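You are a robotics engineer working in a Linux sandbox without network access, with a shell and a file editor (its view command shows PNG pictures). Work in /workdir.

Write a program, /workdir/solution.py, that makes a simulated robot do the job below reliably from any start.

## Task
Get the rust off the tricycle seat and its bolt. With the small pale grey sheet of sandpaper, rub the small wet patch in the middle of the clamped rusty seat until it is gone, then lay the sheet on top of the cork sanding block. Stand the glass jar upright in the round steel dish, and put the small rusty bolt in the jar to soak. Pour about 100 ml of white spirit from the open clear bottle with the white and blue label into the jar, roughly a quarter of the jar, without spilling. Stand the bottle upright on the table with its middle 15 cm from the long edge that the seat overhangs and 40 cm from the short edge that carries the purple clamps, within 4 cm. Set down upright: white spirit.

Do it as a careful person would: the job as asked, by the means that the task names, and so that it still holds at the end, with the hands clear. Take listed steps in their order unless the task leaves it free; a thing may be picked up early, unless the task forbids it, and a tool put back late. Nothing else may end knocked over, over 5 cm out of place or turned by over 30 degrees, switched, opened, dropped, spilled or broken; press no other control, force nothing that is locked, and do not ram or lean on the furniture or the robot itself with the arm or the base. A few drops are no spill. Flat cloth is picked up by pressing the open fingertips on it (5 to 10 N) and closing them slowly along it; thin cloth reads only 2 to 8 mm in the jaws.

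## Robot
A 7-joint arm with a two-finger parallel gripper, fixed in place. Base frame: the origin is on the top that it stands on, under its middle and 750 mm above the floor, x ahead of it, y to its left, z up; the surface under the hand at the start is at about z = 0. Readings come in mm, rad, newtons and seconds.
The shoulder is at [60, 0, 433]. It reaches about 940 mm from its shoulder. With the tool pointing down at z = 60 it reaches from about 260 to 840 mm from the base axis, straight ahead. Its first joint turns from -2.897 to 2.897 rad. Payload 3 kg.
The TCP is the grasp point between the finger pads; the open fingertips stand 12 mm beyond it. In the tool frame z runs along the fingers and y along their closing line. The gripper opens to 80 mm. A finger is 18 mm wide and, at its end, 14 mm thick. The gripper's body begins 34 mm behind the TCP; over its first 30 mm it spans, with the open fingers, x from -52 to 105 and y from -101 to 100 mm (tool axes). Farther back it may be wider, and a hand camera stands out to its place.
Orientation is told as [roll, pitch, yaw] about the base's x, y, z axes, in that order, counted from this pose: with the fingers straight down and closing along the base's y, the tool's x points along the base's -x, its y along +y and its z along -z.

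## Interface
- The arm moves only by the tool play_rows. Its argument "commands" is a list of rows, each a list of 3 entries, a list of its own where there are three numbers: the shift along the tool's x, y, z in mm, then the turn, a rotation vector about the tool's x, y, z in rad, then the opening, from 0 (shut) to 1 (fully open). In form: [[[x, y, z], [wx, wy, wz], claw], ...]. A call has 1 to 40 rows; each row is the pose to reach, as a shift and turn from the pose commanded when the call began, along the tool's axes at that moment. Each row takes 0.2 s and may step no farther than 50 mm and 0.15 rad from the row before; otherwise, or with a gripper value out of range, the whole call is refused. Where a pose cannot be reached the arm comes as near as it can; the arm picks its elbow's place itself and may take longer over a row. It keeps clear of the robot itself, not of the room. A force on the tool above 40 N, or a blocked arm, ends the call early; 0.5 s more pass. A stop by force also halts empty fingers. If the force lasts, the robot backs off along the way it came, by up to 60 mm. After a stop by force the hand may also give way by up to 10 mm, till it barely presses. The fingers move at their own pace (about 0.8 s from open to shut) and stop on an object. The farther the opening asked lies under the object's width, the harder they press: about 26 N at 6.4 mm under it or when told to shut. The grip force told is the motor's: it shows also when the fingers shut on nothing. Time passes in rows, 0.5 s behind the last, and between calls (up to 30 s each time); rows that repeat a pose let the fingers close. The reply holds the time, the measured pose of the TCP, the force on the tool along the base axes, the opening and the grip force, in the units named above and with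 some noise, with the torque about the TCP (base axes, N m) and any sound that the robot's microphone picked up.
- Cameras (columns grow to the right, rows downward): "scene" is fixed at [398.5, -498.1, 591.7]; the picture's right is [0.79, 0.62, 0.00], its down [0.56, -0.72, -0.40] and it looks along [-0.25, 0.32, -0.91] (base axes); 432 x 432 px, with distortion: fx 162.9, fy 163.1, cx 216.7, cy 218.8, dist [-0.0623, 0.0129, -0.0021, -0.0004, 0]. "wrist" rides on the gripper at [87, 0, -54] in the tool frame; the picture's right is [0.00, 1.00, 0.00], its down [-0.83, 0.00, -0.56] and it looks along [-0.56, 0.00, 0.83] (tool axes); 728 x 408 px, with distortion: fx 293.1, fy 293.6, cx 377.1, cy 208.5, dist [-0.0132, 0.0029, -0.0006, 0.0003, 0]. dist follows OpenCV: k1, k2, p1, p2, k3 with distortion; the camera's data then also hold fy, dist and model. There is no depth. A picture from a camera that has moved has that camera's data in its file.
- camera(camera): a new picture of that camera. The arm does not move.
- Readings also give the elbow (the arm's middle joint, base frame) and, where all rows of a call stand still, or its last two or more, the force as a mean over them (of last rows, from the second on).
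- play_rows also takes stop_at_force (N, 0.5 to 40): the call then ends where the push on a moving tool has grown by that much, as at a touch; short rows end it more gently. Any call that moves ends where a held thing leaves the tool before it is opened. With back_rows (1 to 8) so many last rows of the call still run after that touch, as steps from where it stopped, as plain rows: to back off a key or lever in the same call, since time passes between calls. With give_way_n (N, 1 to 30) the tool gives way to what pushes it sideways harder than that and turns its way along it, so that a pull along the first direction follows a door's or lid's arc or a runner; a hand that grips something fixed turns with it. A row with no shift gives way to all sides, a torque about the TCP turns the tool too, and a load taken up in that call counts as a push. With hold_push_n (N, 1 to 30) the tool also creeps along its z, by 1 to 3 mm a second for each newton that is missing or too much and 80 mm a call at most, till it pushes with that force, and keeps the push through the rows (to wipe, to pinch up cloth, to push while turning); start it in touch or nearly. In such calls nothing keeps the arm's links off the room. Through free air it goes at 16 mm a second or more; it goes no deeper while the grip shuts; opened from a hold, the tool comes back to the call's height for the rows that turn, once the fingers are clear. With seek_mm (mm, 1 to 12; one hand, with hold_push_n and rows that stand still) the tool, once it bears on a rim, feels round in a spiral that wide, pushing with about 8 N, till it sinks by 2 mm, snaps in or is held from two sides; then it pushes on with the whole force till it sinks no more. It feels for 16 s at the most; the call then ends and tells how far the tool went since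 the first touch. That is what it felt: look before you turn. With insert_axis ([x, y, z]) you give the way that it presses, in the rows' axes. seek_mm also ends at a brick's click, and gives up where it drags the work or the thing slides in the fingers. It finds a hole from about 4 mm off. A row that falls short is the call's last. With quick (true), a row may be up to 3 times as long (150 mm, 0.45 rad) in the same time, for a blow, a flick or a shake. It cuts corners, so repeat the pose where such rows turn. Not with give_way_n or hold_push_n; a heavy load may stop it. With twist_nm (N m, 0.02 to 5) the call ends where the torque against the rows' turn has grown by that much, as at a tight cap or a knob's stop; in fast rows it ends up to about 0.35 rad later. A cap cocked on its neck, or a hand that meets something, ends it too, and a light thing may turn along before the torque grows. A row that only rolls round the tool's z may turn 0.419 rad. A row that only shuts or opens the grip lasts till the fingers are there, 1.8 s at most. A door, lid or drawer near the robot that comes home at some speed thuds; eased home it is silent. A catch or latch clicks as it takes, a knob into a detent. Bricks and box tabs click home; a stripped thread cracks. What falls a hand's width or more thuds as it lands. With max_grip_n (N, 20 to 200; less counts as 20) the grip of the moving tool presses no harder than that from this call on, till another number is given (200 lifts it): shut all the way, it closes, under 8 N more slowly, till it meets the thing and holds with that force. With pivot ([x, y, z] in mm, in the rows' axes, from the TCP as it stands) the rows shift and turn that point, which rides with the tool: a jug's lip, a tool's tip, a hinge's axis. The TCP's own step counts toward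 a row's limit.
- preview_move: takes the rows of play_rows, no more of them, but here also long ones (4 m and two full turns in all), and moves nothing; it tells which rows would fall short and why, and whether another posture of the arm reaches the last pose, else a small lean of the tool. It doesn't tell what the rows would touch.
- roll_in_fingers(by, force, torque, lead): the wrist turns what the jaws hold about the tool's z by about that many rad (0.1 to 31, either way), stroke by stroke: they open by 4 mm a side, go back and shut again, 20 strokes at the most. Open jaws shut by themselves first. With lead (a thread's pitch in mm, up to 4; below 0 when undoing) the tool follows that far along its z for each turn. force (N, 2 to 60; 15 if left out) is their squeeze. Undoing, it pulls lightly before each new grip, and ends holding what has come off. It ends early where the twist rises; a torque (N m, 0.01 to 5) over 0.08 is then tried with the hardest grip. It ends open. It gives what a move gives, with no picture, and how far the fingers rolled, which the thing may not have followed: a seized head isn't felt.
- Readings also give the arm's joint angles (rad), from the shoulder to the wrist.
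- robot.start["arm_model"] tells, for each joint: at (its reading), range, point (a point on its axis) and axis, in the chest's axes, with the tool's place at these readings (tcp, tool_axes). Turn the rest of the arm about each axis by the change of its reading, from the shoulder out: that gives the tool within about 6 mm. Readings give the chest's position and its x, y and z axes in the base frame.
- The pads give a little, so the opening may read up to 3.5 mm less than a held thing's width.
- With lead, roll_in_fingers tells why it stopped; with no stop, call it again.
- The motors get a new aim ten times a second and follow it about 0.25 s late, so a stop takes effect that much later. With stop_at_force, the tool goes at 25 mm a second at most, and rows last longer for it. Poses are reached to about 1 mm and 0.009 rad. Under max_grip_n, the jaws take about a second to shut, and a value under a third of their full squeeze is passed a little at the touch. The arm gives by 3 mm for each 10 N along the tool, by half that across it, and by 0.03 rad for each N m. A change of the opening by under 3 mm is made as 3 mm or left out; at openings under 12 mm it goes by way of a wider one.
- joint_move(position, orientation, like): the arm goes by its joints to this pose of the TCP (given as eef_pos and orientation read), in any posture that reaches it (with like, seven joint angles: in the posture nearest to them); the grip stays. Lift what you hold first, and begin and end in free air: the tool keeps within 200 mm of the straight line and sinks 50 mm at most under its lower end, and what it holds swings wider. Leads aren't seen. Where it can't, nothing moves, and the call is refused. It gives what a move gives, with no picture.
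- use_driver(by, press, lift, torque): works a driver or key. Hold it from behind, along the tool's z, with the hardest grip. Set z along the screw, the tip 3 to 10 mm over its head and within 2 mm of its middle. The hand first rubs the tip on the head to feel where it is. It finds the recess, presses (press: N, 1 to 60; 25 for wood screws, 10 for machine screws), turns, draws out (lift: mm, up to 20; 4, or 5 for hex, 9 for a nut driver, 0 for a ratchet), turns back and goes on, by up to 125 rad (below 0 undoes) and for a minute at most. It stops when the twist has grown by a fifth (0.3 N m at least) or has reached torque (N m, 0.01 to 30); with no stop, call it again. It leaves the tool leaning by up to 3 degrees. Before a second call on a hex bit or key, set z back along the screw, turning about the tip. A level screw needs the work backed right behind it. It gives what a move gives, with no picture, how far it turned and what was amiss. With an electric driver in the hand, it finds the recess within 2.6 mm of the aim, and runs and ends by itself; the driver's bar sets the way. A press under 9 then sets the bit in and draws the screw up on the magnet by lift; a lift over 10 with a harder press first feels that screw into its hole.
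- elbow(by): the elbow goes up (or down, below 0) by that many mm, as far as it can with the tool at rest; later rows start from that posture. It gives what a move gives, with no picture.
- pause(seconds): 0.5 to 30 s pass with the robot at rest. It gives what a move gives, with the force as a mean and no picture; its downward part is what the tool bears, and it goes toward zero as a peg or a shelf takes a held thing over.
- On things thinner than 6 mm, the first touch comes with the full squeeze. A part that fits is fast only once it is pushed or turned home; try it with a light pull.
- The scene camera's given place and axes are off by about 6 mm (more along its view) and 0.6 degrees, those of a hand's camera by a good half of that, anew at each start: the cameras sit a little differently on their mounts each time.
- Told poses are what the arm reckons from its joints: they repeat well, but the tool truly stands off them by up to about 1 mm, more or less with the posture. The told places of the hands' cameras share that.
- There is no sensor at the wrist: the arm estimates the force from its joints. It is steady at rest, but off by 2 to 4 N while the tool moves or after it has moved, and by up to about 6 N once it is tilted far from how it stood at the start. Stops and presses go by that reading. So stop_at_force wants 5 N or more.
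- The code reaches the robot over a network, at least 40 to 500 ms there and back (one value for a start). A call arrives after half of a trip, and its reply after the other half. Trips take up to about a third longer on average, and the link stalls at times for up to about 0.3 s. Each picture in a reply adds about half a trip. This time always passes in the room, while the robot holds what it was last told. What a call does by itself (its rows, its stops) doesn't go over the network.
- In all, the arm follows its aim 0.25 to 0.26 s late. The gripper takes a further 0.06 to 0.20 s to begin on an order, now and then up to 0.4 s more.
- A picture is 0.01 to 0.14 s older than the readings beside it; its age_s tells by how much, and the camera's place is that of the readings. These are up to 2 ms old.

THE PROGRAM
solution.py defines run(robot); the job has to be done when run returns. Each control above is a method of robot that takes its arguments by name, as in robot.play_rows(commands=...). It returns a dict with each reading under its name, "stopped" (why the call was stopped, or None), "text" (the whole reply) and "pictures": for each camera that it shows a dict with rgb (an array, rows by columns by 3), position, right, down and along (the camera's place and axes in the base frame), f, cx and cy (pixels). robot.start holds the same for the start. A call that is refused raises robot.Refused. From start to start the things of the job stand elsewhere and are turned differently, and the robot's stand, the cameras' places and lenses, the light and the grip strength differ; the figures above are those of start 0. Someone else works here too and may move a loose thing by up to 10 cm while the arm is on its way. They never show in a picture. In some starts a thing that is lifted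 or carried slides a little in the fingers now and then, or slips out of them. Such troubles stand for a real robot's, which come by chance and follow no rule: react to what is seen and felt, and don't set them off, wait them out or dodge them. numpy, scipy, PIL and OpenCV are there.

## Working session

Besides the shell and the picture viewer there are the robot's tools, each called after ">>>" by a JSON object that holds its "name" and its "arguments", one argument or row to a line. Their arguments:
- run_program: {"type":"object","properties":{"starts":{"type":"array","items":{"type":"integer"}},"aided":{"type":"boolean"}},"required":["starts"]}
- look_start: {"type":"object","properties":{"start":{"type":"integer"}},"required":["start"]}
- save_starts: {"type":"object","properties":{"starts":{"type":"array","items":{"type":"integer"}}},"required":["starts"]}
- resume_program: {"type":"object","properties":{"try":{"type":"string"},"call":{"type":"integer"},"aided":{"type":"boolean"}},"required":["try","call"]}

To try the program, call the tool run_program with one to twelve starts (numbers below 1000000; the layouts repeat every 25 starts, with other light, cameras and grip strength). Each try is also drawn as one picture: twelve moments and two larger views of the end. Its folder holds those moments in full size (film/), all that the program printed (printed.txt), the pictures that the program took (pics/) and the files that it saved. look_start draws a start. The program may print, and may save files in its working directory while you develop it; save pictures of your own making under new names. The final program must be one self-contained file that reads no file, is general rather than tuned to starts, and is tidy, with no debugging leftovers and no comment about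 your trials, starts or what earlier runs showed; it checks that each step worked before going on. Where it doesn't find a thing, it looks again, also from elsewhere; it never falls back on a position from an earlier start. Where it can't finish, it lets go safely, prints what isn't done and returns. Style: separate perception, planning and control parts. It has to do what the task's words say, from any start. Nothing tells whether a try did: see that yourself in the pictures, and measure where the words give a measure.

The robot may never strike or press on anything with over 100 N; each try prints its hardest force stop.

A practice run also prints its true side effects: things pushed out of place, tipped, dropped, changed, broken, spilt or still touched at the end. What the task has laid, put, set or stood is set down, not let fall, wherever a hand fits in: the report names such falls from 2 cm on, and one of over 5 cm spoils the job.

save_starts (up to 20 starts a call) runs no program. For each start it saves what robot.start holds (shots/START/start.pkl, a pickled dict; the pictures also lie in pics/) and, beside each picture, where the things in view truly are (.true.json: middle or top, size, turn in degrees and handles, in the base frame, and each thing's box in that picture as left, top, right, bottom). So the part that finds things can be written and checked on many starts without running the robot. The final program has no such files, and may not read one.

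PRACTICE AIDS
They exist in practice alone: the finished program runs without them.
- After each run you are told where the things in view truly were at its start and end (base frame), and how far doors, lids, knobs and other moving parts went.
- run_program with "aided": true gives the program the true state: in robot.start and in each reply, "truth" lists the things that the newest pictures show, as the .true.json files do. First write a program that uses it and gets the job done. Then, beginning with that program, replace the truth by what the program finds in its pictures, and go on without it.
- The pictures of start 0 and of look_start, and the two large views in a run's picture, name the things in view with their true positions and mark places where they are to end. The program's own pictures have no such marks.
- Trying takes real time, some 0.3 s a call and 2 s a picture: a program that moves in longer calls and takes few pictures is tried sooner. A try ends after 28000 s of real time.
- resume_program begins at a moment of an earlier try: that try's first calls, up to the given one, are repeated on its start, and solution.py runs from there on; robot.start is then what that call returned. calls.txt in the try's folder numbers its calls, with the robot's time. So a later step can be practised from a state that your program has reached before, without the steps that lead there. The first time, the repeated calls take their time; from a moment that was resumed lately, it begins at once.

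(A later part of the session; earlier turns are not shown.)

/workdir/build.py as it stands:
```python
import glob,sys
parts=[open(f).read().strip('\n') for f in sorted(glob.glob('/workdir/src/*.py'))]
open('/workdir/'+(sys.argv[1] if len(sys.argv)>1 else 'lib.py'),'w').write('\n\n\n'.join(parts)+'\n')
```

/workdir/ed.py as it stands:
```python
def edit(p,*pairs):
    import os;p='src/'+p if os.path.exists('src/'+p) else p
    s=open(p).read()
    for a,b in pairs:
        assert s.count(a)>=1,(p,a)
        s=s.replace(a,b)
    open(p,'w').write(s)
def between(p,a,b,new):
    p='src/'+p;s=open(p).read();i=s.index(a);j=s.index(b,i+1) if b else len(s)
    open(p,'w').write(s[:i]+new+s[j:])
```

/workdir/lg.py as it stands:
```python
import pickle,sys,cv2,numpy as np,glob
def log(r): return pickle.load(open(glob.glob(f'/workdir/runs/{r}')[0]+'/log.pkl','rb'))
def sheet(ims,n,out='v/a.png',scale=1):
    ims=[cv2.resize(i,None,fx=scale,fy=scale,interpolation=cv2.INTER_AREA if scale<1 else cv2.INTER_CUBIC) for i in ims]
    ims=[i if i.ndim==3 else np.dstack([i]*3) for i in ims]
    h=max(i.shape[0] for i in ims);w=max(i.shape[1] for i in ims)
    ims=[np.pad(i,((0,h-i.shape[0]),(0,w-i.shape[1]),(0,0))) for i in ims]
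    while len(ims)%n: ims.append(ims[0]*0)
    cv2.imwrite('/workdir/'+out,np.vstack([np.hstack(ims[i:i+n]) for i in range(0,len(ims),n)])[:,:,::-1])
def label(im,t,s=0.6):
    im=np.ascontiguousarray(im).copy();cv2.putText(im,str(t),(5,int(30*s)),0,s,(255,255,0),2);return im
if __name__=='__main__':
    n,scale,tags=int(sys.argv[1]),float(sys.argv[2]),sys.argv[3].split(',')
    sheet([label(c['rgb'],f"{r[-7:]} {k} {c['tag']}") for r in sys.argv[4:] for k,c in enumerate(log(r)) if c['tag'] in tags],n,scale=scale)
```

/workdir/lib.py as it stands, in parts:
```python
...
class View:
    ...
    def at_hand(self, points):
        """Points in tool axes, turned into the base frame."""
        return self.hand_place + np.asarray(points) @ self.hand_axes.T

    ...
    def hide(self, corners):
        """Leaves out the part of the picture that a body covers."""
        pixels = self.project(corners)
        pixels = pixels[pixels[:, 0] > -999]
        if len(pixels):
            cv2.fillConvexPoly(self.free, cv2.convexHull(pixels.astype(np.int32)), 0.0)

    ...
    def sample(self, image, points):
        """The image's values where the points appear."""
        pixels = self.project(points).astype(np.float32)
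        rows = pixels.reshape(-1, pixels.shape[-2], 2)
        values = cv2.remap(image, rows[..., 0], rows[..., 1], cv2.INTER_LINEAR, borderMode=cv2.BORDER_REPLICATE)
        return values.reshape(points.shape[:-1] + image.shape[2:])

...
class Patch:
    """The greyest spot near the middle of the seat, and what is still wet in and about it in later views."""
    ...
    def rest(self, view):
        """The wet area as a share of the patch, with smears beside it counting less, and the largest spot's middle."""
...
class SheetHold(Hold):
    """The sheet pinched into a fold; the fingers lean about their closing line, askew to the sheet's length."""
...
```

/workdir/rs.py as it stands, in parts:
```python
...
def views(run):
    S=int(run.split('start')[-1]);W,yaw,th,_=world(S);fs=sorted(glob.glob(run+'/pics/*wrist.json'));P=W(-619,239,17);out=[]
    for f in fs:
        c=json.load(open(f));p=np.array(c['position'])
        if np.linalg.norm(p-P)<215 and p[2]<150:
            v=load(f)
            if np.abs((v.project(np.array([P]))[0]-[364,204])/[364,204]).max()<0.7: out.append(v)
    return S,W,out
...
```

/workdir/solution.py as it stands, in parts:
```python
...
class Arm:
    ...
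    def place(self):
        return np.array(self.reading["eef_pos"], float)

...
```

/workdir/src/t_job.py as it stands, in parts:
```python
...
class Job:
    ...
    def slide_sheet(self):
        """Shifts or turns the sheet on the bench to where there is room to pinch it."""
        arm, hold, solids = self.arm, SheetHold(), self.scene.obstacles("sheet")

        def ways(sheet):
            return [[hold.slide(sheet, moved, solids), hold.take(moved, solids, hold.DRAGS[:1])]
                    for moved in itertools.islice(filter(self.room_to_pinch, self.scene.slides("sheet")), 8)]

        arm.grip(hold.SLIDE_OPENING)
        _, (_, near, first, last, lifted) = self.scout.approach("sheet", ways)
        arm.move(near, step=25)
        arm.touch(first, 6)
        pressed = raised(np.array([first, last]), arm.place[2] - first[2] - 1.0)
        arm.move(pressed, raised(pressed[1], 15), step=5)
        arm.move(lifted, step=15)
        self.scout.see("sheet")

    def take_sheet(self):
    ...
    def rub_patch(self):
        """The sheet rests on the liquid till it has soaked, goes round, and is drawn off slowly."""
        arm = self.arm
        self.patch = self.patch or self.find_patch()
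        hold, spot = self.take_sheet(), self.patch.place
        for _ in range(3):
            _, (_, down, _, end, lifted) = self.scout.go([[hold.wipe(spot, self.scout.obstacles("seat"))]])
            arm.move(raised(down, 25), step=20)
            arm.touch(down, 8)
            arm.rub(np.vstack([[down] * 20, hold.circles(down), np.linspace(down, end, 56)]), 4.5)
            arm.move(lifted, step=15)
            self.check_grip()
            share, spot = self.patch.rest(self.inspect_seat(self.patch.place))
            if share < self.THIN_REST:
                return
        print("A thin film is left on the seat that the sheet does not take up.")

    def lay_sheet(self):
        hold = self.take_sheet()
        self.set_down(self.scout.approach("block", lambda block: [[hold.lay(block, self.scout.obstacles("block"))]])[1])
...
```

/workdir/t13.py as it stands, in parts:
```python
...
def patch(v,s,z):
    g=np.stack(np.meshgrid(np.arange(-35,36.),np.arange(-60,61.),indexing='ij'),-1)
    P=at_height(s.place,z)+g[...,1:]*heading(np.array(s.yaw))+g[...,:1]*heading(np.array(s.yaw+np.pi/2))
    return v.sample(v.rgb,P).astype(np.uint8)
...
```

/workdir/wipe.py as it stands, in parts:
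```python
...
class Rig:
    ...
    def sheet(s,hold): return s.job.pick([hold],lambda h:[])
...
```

>>> {"name": "run_program", "arguments": {
  "starts": [510,523,508,517,503]
}}

```text
start 510: the program ran to its end; ended at 662 s after 204 calls; force stops 1, the hardest at 40 N; side effects: none; picture: runs/072_start510/film.png
truly, at the start (base frame, mm): sandpaper middle [380.0, -130.0, 1.0], its own corners [[352.0, -93.0, 0.0], [371.0, -175.0, 0.0], [408.0, -167.0, 0.0], [389.0, -85.0, 0.0]], 100% lying open; sanding block middle [586.0, -142.0, 15.0], turned -24.0 degrees; glass jar middle [354.0, 0.0, 50.0], turned 33.0 degrees; steel parts dish middle [169.0, -255.0, 21.0], turned 99.0 degrees; rusty bolt middle [461.0, -82.0, 15.0], turned 98.0 degrees; white spirit bottle middle [386.0, -334.0, 122.0], turned 90.0 degrees; cordless drill gear slider middle [330.0, -508.0, 238.0], slid to 0.0 (shut 0.0, open 14.0); cordless drill reversing slider middle [333.0, -499.0, 158.0], slid to 0.0 (shut 0.0, open 6.0); cordless drill middle [330.0, -518.0, 146.0], turned -90.0 degrees; lamp head middle [515.0, -491.0, 218.0], turned to 0.0 degrees (shut -30.0, open 30.0); cordless drill wire brush middle [330.0, -663.0, 202.0], turned to 0.0 degrees (shut 0.0, open 360.0); lamp button middle [516.0, -474.0, 145.0], slid to -0.0 (shut 0.0, open 4.0); battery pack middle [330.0, -490.0, 28.0], turned -90.0 degrees; work lamp middle [515.0, -498.0, 142.0], turned 88.0 degrees; grey primer can cap middle [588.0, -605.0, 186.0], turned -80.0 degrees; battery pack middle [515.0, -498.0, 28.0], turned 88.0 degrees
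truly, at the end (base frame, mm): sandpaper middle [581.0, -143.0, 34.0], its own corners [[537.0, -143.0, 36.0], [608.0, -176.0, 36.0], [624.0, -142.0, 36.0], [554.0, -109.0, 36.0]], 100% lying open; sanding block middle [584.0, -141.0, 15.0], turned -24.0 degrees; glass jar middle [175.0, -256.0, 64.0], turned -25.0 degrees; steel parts dish middle [169.0, -255.0, 21.0], turned 99.0 degrees; white spirit bottle middle [502.0, -251.0, 122.0], turned 120.0 degrees; work table top [380.0, -570.0, 0.0], turned -90.0 degrees; lamp head middle [515.0, -491.0, 218.0], turned to 0.0 degrees (shut -30.0, open 30.0); lamp button middle [516.0, -474.0, 145.0], slid to -0.0 (shut 0.0, open 4.0); work lamp middle [515.0, -498.0, 142.0], turned 88.0 degrees; cordless drill gear slider middle [330.0, -508.0, 238.0], slid to 0.0 (shut 0.0, open 14.0); cordless drill reversing slider middle [333.0, -499.0, 158.0], slid to 0.0 (shut 0.0, open 6.0); tricycle seat middle [594.0, 50.0, 8.0], turned -90.0 degrees; cordless drill middle [330.0, -518.0, 146.0], turned -90.0 degrees; battery pack middle [515.0, -498.0, 28.0], turned 88.0 degrees; battery pack middle [330.0, -490.0, 28.0], turned -90.0 degrees; side bar clamp middle [467.0, 145.0, -112.0], turned -77.0 degrees
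truly, parts that move: cordless drill gear slider slides from 0 (shut) to 14 (open) mm: 0 at the start, 0 to 0 on the way, 0 at the end; cordless drill reversing slider slides from 0 (shut) to 6 (open) mm: 0 at the start, 0 to 0 on the way, 0 at the end; lamp head turns from -30 (shut) to 30 (open) degrees: 0 at the start, 0 to 0 on the way, 0 at the end; cordless drill wire brush turns from 0 (shut) to 360 (open) degrees: 0 at the start, 0 to 0 on the way, 0 at the end; lamp button slides from 0 (shut) to 4 (open) mm: -0 at the start, -0 to -0 on the way, -0 at the end; cordless drill trigger slides from 0 (shut) to 9 (open) mm: -0 at the start, -0 to -0 on the way, -0 at the end; side clamp release lever turns from 0 (shut) to 12 (open) degrees: -0 at the start, -0 to -0 on the way, -0 at the end; corner clamp release lever turns from 0 (shut) to 12 (open) degrees: -0 at the start, -0 to -0 on the way, -0 at the end
The job is done.

start 523: the program ran to its end; ended at 592 s after 199 calls; force stops 0; side effects: none; picture: runs/072_start523/film.png
truly, at the start (base frame, mm): sandpaper middle [389.0, -148.0, 1.0], its own corners [[395.0, -103.0, 0.0], [351.0, -174.0, 0.0], [383.0, -194.0, 0.0], [427.0, -123.0, 0.0]], 100% lying open; sanding block middle [494.0, -297.0, 15.0], turned 137.0 degrees; glass jar middle [366.0, -18.0, 50.0], turned -140.0 degrees; steel parts dish middle [202.0, -137.0, 21.0], turned -40.0 degrees; rusty bolt middle [418.0, -98.0, 15.0], turned -127.0 degrees; white spirit bottle middle [265.0, -322.0, 122.0], turned 136.0 degrees; work table top [78.0, -460.0, 0.0], turned -135.0 degrees
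truly, at the end (base frame, mm): sandpaper middle [487.0, -295.0, 35.0], its own corners [[445.0, -283.0, 37.0], [503.0, -335.0, 36.0], [528.0, -306.0, 36.0], [472.0, -256.0, 37.0]], 100% lying open; sanding block middle [492.0, -296.0, 15.0], turned 137.0 degrees; glass jar middle [216.0, -146.0, 64.0], turned -127.0 degrees; steel parts dish middle [202.0, -137.0, 21.0], turned -40.0 degrees; white spirit bottle middle [387.0, -317.0, 122.0], turned 121.0 degrees; work table top [78.0, -460.0, 0.0], turned -135.0 degrees; lamp head middle [229.0, -500.0, 218.0], turned to 0.0 degrees (shut -30.0, open 30.0); lamp button middle [242.0, -487.0, 145.0], slid to -0.0 (shut 0.0, open 4.0); work lamp middle [224.0, -504.0, 142.0], turned 43.0 degrees; tricycle seat middle [667.0, -173.0, 8.0], turned -135.0 degrees; cordless drill gear slider middle [86.0, -380.0, 238.0], slid to 0.0 (shut 0.0, open 14.0); cordless drill reversing slider middle [95.0, -376.0, 158.0], slid to 0.0 (shut 0.0, open 6.0); cordless drill middle [80.0, -387.0, 146.0], turned -135.0 degrees; battery pack middle [224.0, -504.0, 28.0], turned 43.0 degrees; grey primer can cap middle [200.0, -631.0, 186.0], turned -125.0 degrees
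truly, parts that move: lamp head turns from -30 (shut) to 30 (open) degrees: 0 at the start, 0 to 0 on the way, 0 at the end; cordless drill gear slider slides from 0 (shut) to 14 (open) mm: 0 at the start, 0 to 0 on the way, 0 at the end; side clamp release lever turns from 0 (shut) to 12 (open) degrees: -0 at the start, -0 to -0 on the way, -0 at the end; side clamp jaw slides from 0 (shut) to 195 (open) mm: 45.6 at the start, 45.6 to 45.6 on the way, 45.6 at the end; corner clamp jaw slides from 0 (shut) to 195 (open) mm: 45.6 at the start, 45.6 to 45.6 on the way, 45.6 at the end; corner clamp release lever turns from 0 (shut) to 12 (open) degrees: -0 at the start, -0 to -0 on the way, -0 at the end; side clamp trigger turns from 0 (shut) to 17 (open) degrees: -0 at the start, -0 to -0 on the way, -0 at the end; cordless drill reversing slider slides from 0 (shut) to 6 (open) mm: 0 at the start, 0 to 0 on the way, 0 at the end
The job is done.

start 508: the program ran to its end; ended at 624 s after 194 calls; force stops 0; side effects: none; picture: runs/072_start508/film.png
truly, at the start (base frame, mm): sandpaper middle [380.0, 270.0, 1.0], its own corners [[352.0, 307.0, 0.0], [371.0, 225.0, 0.0], [408.0, 233.0, 0.0], [389.0, 315.0, 0.0]], 100% lying open; sanding block middle [529.0, 287.0, 15.0], turned -30.0 degrees; glass jar middle [163.0, 320.0, 50.0], turned 25.0 degrees; steel parts dish middle [211.0, 146.0, 21.0], turned -99.0 degrees; rusty bolt middle [438.0, 260.0, 15.0], turned 88.0 degrees; white spirit bottle middle [358.0, 168.0, 122.0], turned -115.0 degrees; cordless drill middle [330.0, -118.0, 146.0], turned -90.0 degrees; lamp head middle [515.0, -91.0, 218.0], turned to 0.0 degrees (shut -30.0, open 30.0)
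truly, at the end (base frame, mm): sandpaper middle [532.0, 281.0, 33.0], its own corners [[490.0, 283.0, 30.0], [555.0, 245.0, 30.0], [575.0, 277.0, 30.0], [508.0, 316.0, 30.0]], 100% lying open; sanding block middle [529.0, 286.0, 15.0], turned -30.0 degrees; glass jar middle [223.0, 151.0, 64.0], turned 64.0 degrees; steel parts dish middle [212.0, 146.0, 21.0], turned -98.0 degrees; white spirit bottle middle [496.0, 153.0, 122.0], turned -54.0 degrees; work table top [380.0, -170.0, 0.0], turned -90.0 degrees; lamp head middle [515.0, -91.0, 218.0], turned to 0.0 degrees (shut -30.0, open 30.0); lamp button middle [516.0, -74.0, 145.0], slid to -0.0 (shut 0.0, open 4.0); cordless drill reversing slider middle [333.0, -99.0, 158.0], slid to 0.0 (shut 0.0, open 6.0); cordless drill middle [330.0, -118.0, 146.0], turned -90.0 degrees; work lamp middle [515.0, -98.0, 142.0], turned 88.0 degrees; battery pack middle [330.0, -90.0, 28.0], turned -90.0 degrees; battery pack middle [515.0, -98.0, 28.0], turned 88.0 degrees; tricycle seat middle [594.0, 450.0, 8.0], turned -90.0 degrees; grey primer can cap middle [588.0, -205.0, 186.0], turned -80.0 degrees
truly, parts that move: lamp head turns from -30 (shut) to 30 (open) degrees: 0 at the start, 0 to 0 on the way, 0 at the end; cordless drill gear slider slides from 0 (shut) to 14 (open) mm: 0 at the start, 0 to 0 on the way, 0 at the end; lamp button slides from 0 (shut) to 4 (open) mm: -0 at the start, -0 to -0 on the way, -0 at the end; cordless drill wire brush turns from 0 (shut) to 360 (open) degrees: 0 at the start, 0 to 0 on the way, 0 at the end; cordless drill reversing slider slides from 0 (shut) to 6 (open) mm: 0 at the start, 0 to 0 on the way, 0 at the end; side clamp release lever turns from 0 (shut) to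 12 (open) degrees: -0 at the start, -0 to -0 on the way, -0 at the end; corner clamp release lever turns from 0 (shut) to 12 (open) degrees: -0 at the start, -0 to -0 on the way, -0 at the end; side clamp jaw slides from 0 (shut) to 195 (open) mm: 45.6 at the start, 45.6 to 45.6 on the way, 45.6 at the end
The job is done.

start 517: the program ran to its end; ended at 693 s after 224 calls; force stops 0; side effects: none; picture: runs/072_start517/film.png
truly, at the start (base frame, mm): sandpaper middle [354.0, -184.0, 1.0], its own corners [[360.0, -138.0, 0.0], [315.0, -209.0, 0.0], [347.0, -230.0, 0.0], [392.0, -158.0, 0.0]], 100% lying open; sanding block middle [462.0, -274.0, 15.0], turned 117.0 degrees; glass jar middle [357.0, -53.0, 50.0], turned 170.0 degrees; steel parts dish middle [146.0, -218.0, 21.0], turned -124.0 degrees; rusty bolt middle [341.0, -256.0, 15.0], turned -122.0 degrees; white spirit bottle middle [333.0, -390.0, 122.0], turned 179.0 degrees; work table top [42.0, -495.0, 0.0], turned -135.0 degrees; lamp head middle [194.0, -535.0, 218.0], turned to 0.0 degrees (shut -30.0, open 30.0); lamp button middle [207.0, -523.0, 145.0], slid to -0.0 (shut 0.0, open 4.0); cordless drill middle [44.0, -423.0, 146.0], turned -135.0 degrees; work lamp middle [189.0, -540.0, 142.0], turned 43.0 degrees; grey primer can cap middle [165.0, -667.0, 186.0], turned -125.0 degrees; cordless drill wire brush middle [-58.0, -525.0, 202.0], turned to 0.0 degrees (shut 0.0, open 360.0); battery pack middle [189.0, -540.0, 28.0], turned 43.0 degrees; red paint can cap middle [107.0, -730.0, 186.0], turned -150.0 degrees; grey primer spray can middle [165.0, -667.0, 90.0], turned -125.0 degrees
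truly, at the end (base frame, mm): sandpaper middle [448.0, -258.0, 32.0], its own corners [[482.0, -278.0, 30.0], [448.0, -219.0, 30.0], [415.0, -238.0, 30.0], [449.0, -297.0, 31.0]], 94% lying open; sanding block middle [461.0, -271.0, 15.0], turned 117.0 degrees; glass jar middle [153.0, -232.0, 64.0], turned 94.0 degrees; steel parts dish middle [146.0, -218.0, 21.0], turned -124.0 degrees; white spirit bottle middle [358.0, -354.0, 122.0], turned 119.0 degrees; work table top [42.0, -495.0, 0.0], turned -135.0 degrees; lamp head middle [194.0, -535.0, 218.0], turned to 0.0 degrees (shut -30.0, open 30.0); lamp button middle [207.0, -523.0, 145.0], slid to -0.0 (shut 0.0, open 4.0); work lamp middle [189.0, -540.0, 142.0], turned 43.0 degrees; tricycle seat middle [632.0, -208.0, 8.0], turned -135.0 degrees; cordless drill gear slider middle [51.0, -416.0, 238.0], slid to 0.0 (shut 0.0, open 14.0); cordless drill reversing slider middle [59.0, -412.0, 158.0], slid to 0.0 (shut 0.0, open 6.0); cordless drill middle [44.0, -423.0, 146.0], turned -135.0 degrees; battery pack middle [189.0, -540.0, 28.0], turned 43.0 degrees; grey primer can cap middle [165.0, -667.0, 186.0], turned -125.0 degrees
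truly, parts that move: lamp head turns from -30 (shut) to 30 (open) degrees: 0 at the start, 0 to 0 on the way, 0 at the end; lamp button slides from 0 (shut) to 4 (open) mm: -0 at the start, -0 to -0 on the way, -0 at the end; cordless drill wire brush turns from 0 (shut) to 360 (open) degrees: 0 at the start, 0 to 0 on the way, 0 at the end; cordless drill gear slider slides from 0 (shut) to 14 (open) mm: 0 at the start, 0 to 0 on the way, 0 at the end; cordless drill reversing slider slides from 0 (shut) to 6 (open) mm: 0 at the start, 0 to 0 on the way, 0 at the end; cordless drill trigger slides from 0 (shut) to 9 (open) mm: -0 at the start, -0 to -0 on the way, -0 at the end; side clamp release lever turns from 0 (shut) to 12 (open) degrees: -0 at the start, -0 to -0 on the way, -0 at the end; corner clamp release lever turns from 0 (shut) to 12 (open) degrees: -0 at the start, -0 to -0 on the way, -0 at the end
A thin film is left on the seat that the sheet does not take up.
The job is done.

start 503: the program ran to its end; ended at 617 s after 196 calls; force stops 1, the hardest at 40 N; side effects: none; picture: runs/072_start503/film.png
truly, at the start (base frame, mm): sandpaper middle [290.0, 248.0, 1.0], its own corners [[244.0, 254.0, 0.0], [315.0, 209.0, 0.0], [336.0, 241.0, 0.0], [264.0, 286.0, 0.0]], 100% lying open; sanding block middle [429.0, 401.0, 15.0], turned -45.0 degrees; glass jar middle [81.0, 308.0, 50.0], turned -64.0 degrees; steel parts dish middle [275.0, -22.0, 21.0], turned -160.0 degrees; rusty bolt middle [277.0, 207.0, 15.0], turned -156.0 degrees; white spirit bottle middle [542.0, 259.0, 122.0], turned 12.0 degrees; work table top [601.0, -63.0, 0.0], turned -45.0 degrees; tricycle seat middle [314.0, 526.0, 8.0],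 turned -45.0 degrees; lamp head middle [641.0, 88.0, 218.0], turned to 0.0 degrees (shut -30.0, open 30.0); side bar clamp middle [157.0, 503.0, -112.0], turned -32.0 degrees; lamp button middle [629.0, 101.0, 145.0], slid to -0.0 (shut 0.0, open 4.0)
truly, at the end (base frame, mm): sanding block middle [428.0, 400.0, 15.0], turned -45.0 degrees; glass jar middle [289.0, -21.0, 64.0], turned -122.0 degrees; steel parts dish middle [275.0, -22.0, 21.0], turned -160.0 degrees; white spirit bottle middle [462.0, 253.0, 122.0], turned -49.0 degrees; work table top [601.0, -63.0, 0.0], turned -45.0 degrees; lamp head middle [641.0, 88.0, 218.0], turned to 0.0 degrees (shut -30.0, open 30.0); lamp button middle [629.0, 101.0, 145.0], slid to -0.0 (shut 0.0, open 4.0); work lamp middle [646.0, 83.0, 142.0], turned 133.0 degrees; tricycle seat middle [314.0, 526.0, 8.0], turned -45.0 degrees; cordless drill gear slider middle [522.0, -55.0, 238.0], slid to 0.0 (shut 0.0, open 14.0); cordless drill reversing slider middle [518.0, -46.0, 158.0], slid to 0.0 (shut 0.0, open 6.0); battery pack middle [646.0, 83.0, 28.0], turned 133.0 degrees; cordless drill middle [529.0, -62.0, 146.0], turned -45.0 degrees; grey primer can cap middle [773.0, 59.0, 186.0], turned -35.0 degrees
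truly, parts that move: lamp head turns from -30 (shut) to 30 (open) degrees: 0 at the start, 0 to 0 on the way, 0 at the end; lamp button slides from 0 (shut) to 4 (open) mm: -0 at the start, -0 to -0 on the way, -0 at the end; cordless drill gear slider slides from 0 (shut) to 14 (open) mm: 0 at the start, 0 to 0 on the way, 0 at the end; cordless drill reversing slider slides from 0 (shut) to 6 (open) mm: 0 at the start, 0 to 0 on the way, 0 at the end; cordless drill wire brush turns from 0 (shut) to 360 (open) degrees: 0 at the start, 0 to 0 on the way, 0 at the end; side clamp release lever turns from 0 (shut) to 12 (open) degrees: -0 at the start, -0 to -0 on the way, -0 at the end; corner clamp release lever turns from 0 (shut) to 12 (open) degrees: -0 at the start, -0 to -0 on the way, -0 at the end; side clamp jaw slides from 0 (shut) to 195 (open) mm: 45.6 at the start, 45.6 to 45.6 on the way, 45.6 at the end
Trouble: a move was stopped: stopped in row 9: the force on the tool passed its limit at 40 N (the readings are from after the stop); the commanded pose is now the measured one
The job is done.
```

```bash
cd /workdir; tail -n 12 runs/072_*/printed.txt; export OMP_NUM_THREADS=1 OPENBLAS_NUM_THREADS=1; python ver.py 072
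```

```text
==> runs/072_start503/printed.txt <==
Trouble: a move was stopped: stopped in row 9: the force on the tool passed its limit at 40 N (the readings are from after the stop); the commanded pose is now the measured one
The job is done.

==> runs/072_start508/printed.txt <==
The job is done.

==> runs/072_start510/printed.txt <==
The job is done.

==> runs/072_start517/printed.txt <==
A thin film is left on the seat that the sheet does not take up.
The job is done.

==> runs/072_start523/printed.txt <==
The job is done.
503 goal [460. 248.] 137.5(1.2) -> 42.5(1.0) poured 95.0 rounds 2
508 goal [500. 150.] 140.0(1.2) -> 40.0(1.1) poured 100.0 rounds 2
510 goal [ 500. -250.] 140.0(1.1) -> 37.5(1.2) poured 102.5 rounds 3
517 goal [ 354. -354.] 137.5(1.2) -> 37.5(1.1) poured 100.0 rounds 3
523 goal [ 389. -318.] 142.5(1.2) -> 37.5(1.1) poured 105.0 rounds 3
```

View /workdir/v/a.png

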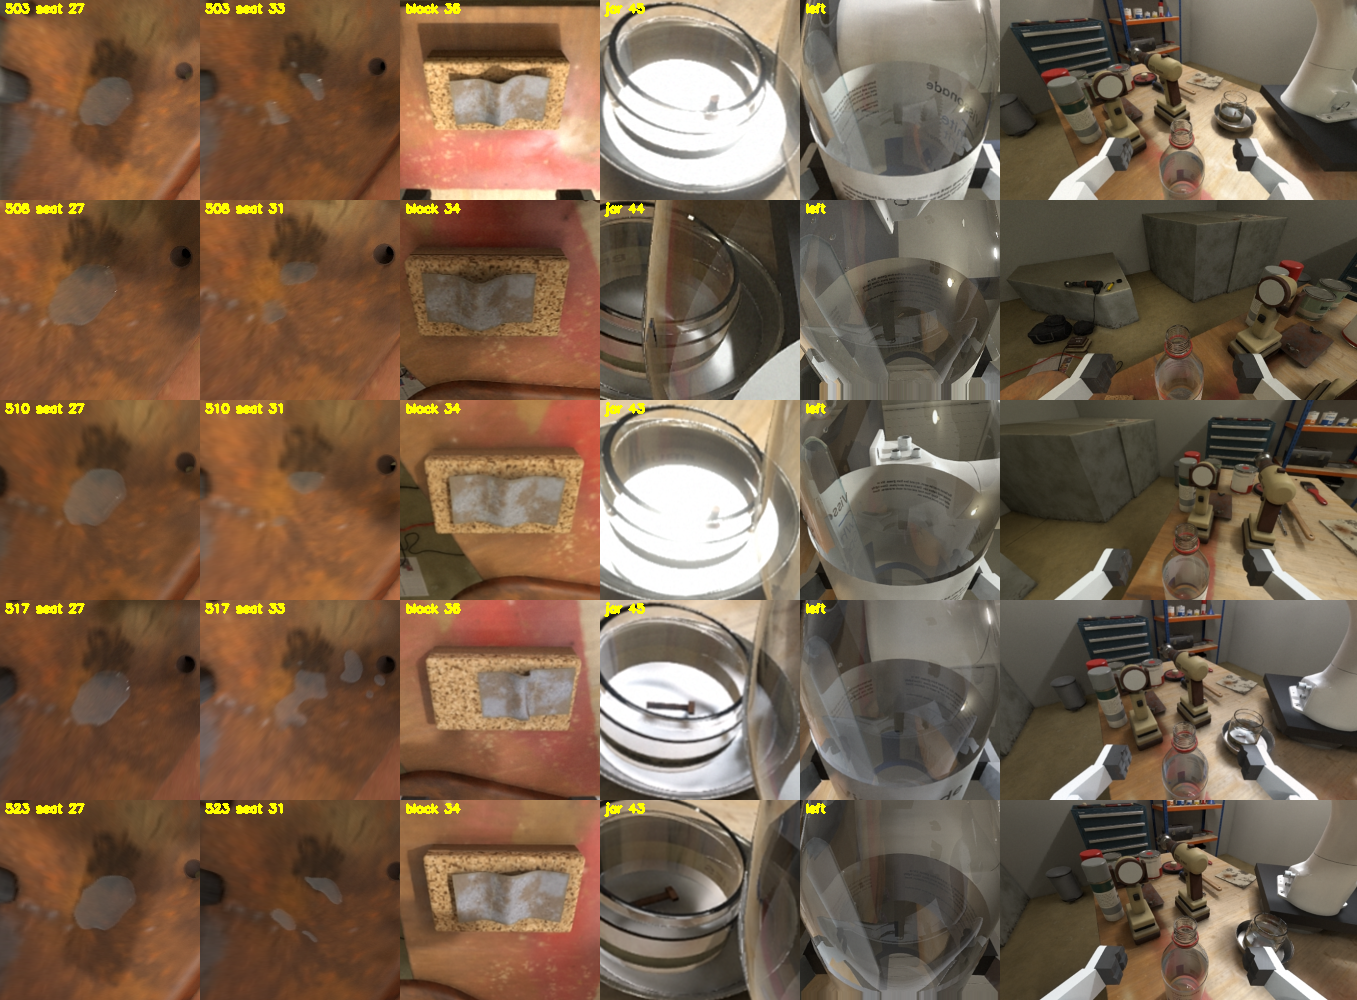

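```bash
cd /workdir; cat pv2.py; ls runs/072_start517/pics | grep png | sed -n 26,40p | tr '\n' ' '; sed -n 56,112p runs/072_start517/calls.txt | cut -c1-170; grep -n -B3 -A2 "40 N" runs/072_start5{03,10}/calls.txt | cut -c1-220
```

```text
"""pv2.py RUN COLS SCALE n... : montage of saved pics"""
import sys,glob,cv2
from lg import sheet,label
run=glob.glob(f'/workdir/runs/{sys.argv[1]}*')[0]
sheet([label(cv2.imread(f'{run}/pics/{int(k):03d}_wrist.png')[:,:,::-1],k) for k in sys.argv[4:]],int(sys.argv[2]),scale=float(sys.argv[3]))
068_wrist.png 070_wrist.png 072_wrist.png 075_wrist.png 079_wrist.png 085_wrist.png 089_wrist.png 107_wrist.png 119_wrist.png 131_wrist.png 133_wrist.png 140_wrist.png 141_wrist.png 145_wrist.png 153_wrist.png 56 118.1 s play_rows
57 118.3 s camera
58 119.7 s play_rows
59 119.9 s camera
60 153.0 s play_rows
61 153.2 s camera
62 155.0 s play_rows
63 168.3 s play_rows
64 168.6 s camera
65 185.7 s play_rows
66 188.5 s play_rows
67 191.2 s play_rows
68 192.7 s play_rows
69 192.9 s camera
70 207.8 s play_rows
71 215.7 s play_rows
72 215.9 s camera
73 233.4 s play_rows
74 236.2 s play_rows
75 239.5 s play_rows
76 241.4 s play_rows
77 245.2 s play_rows
78 246.6 s play_rows
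79 249.3 s play_rows
80 256.9 s play_rows
81 264.4 s play_rows
82 271.9 s play_rows
83 279.4 s play_rows
84 281.1 s play_rows
85 285.3 s play_rows
86 285.5 s camera
87 289.6 s play_rows
88 291.0 s play_rows
89 294.0 s play_rows
90 301.5 s play_rows
91 309.0 s play_rows
92 316.6 s play_rows
93 324.1 s play_rows
94 325.8 s play_rows
95 329.4 s play_rows
96 329.6 s camera
97 334.1 s play_rows
98 335.4 s play_rows
99 338.1 s play_rows
100 345.7 s play_rows
101 353.2 s play_rows
102 360.7 s play_rows
103 368.2 s play_rows
104 369.9 s play_rows
105 373.4 s play_rows
106 373.7 s camera
107 378.5 s play_rows
108 378.8 s camera
109 382.0 s play_rows
110 385.6 s play_rows
111 390.7 s play_rows
112 392.3 s play_rows
```

```bash
cd /workdir; export OMP_NUM_THREADS=1; python pv2.py 072_start517 3 0.62 70 72 75 79 85 89 107 119 131 133 140 141
```

```text
(no output)
```

View /workdir/v/a.png

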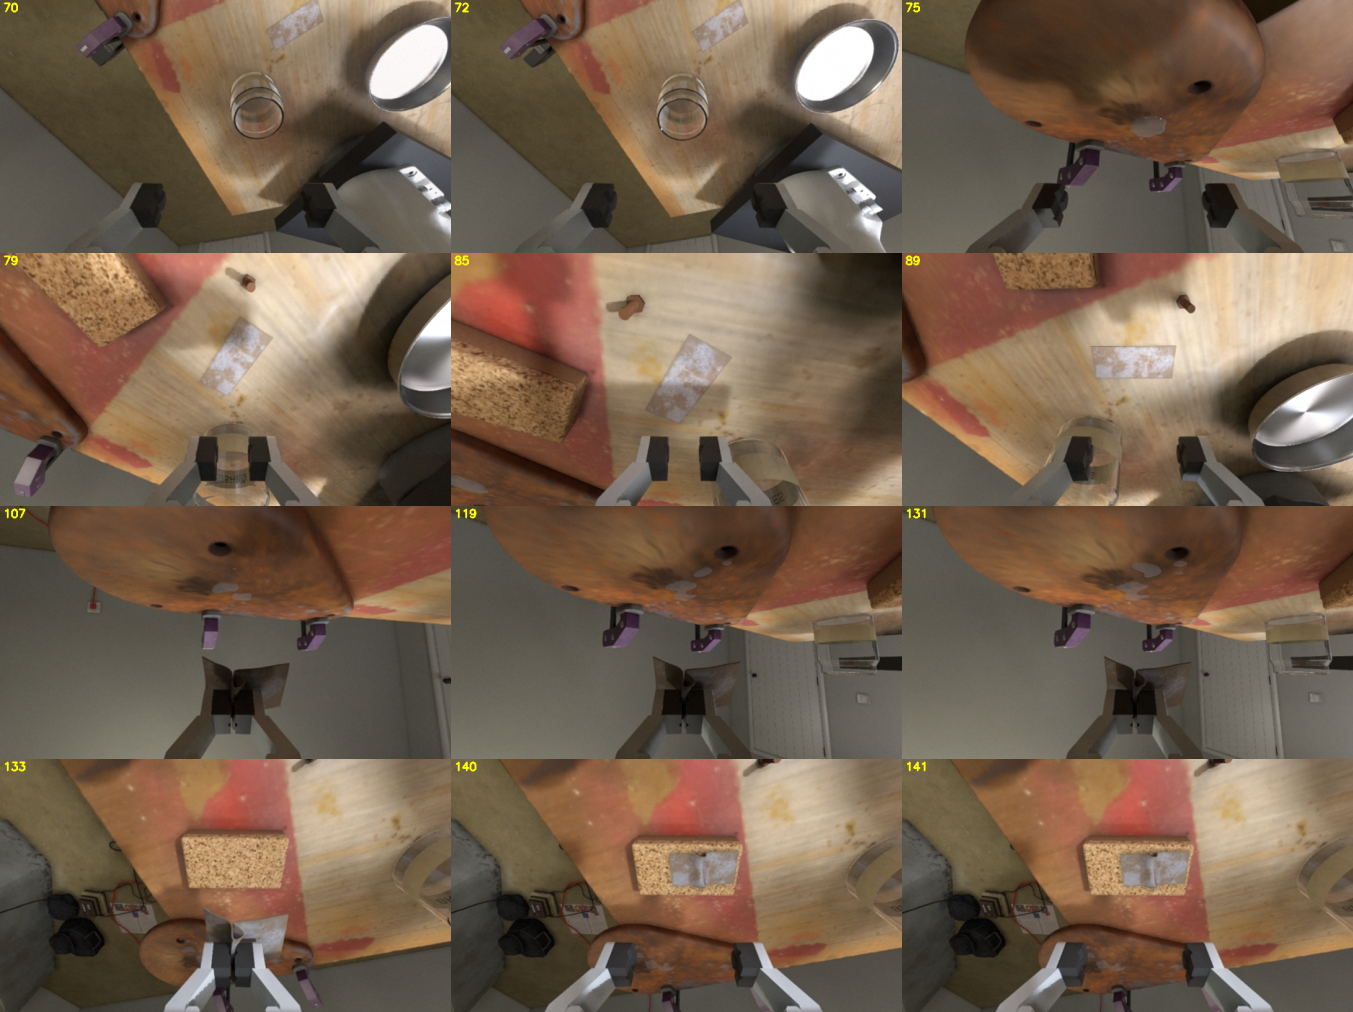

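```bash
cd /workdir; export OMP_NUM_THREADS=1 OPENBLAS_NUM_THREADS=1; cat > rs2.py <<'E'
"""rs2.py run...: the seat after each round with its rest share, and the fold in the fingers"""
from rs import *
ims=[]
for run in sorted(sum([glob.glob(f'runs/{a}*') for a in sys.argv[1:]],[])):
    S,W,V=views(run);p=Patch(V[0],W(-622,240,16));g=np.array([[p.place+[x,y,1] for x in np.arange(-60,60,.75)] for y in np.arange(60,-60,-.75)])
    for v in V[1:]:
        fold=cv2.resize(v.rgb[210:370,277:477].astype(np.float32),(200,160));fold=(255*(fold/np.percentile(fold,99)).clip(0,1)**0.7).astype(np.uint8)
        v.hide(v.at_hand(SheetHold().bulk));rgb=v.sample(v.rgb,g);rgb=(rgb/np.percentile(rgb,99)*230).clip(0,255).astype(np.uint8)
        ims.append(np.hstack([label(rgb,f'{S} r{p.rest(v)[0]:.2f}',0.5),fold]))
sheet(ims,4,scale=0.97)
E
python rs2.py 072 068 069
```

```text
(no output)
```

View /workdir/v/a.png

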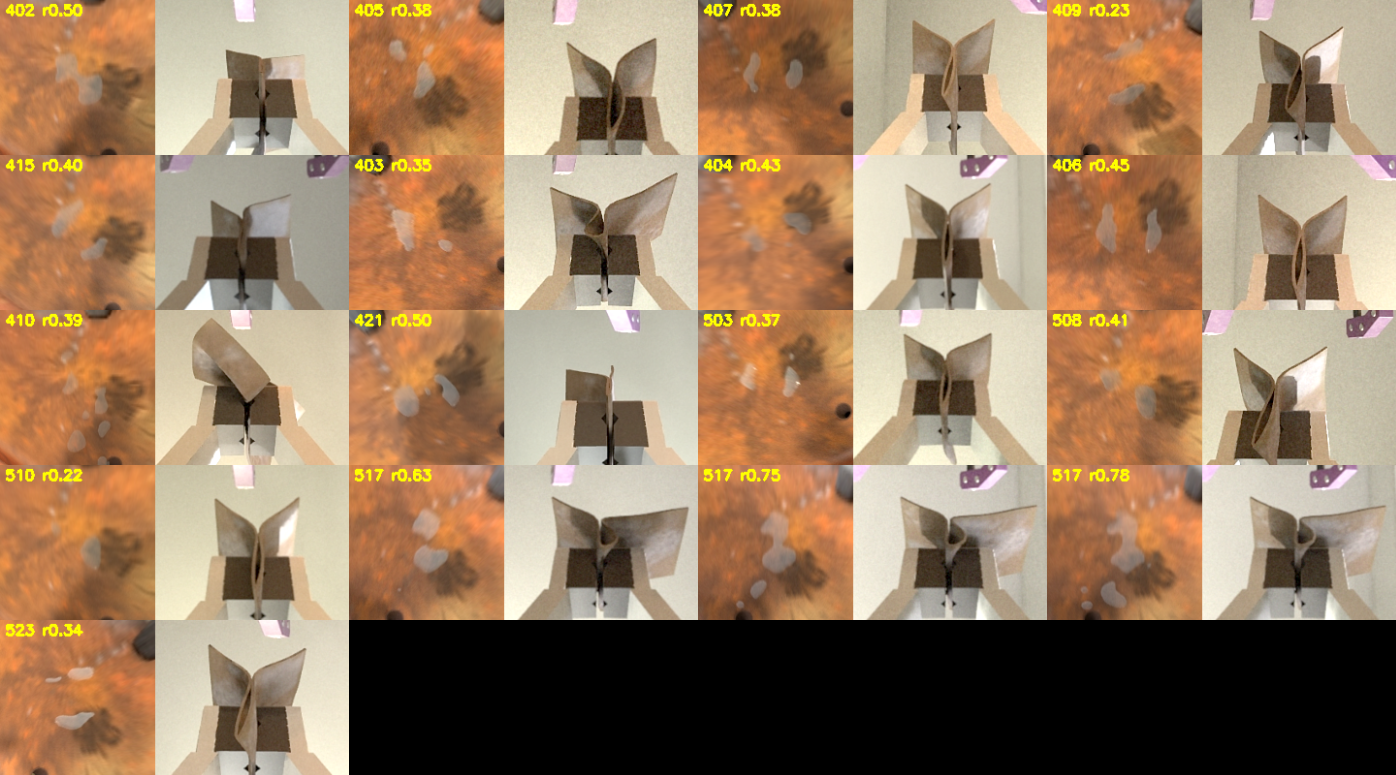

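```bash
cd /workdir; python - <<'E'
from ed import *
edit('t_job.py',("hold, spot = self.take_sheet(), self.patch.place","hold, spot, before = self.take_sheet(), self.patch.place, np.inf"),
("""            if share < self.THIN_REST:
                return
""","""            if share < self.THIN_REST:
                return
            if share > before - 0.1:
                break
            before = share
"""),("arm.place[2] - first[2] - 1.0)","arm.place[2] - first[2] - 0.5)"))
E
python build.py; python build.py solution.py
```

```text
(no output)
```

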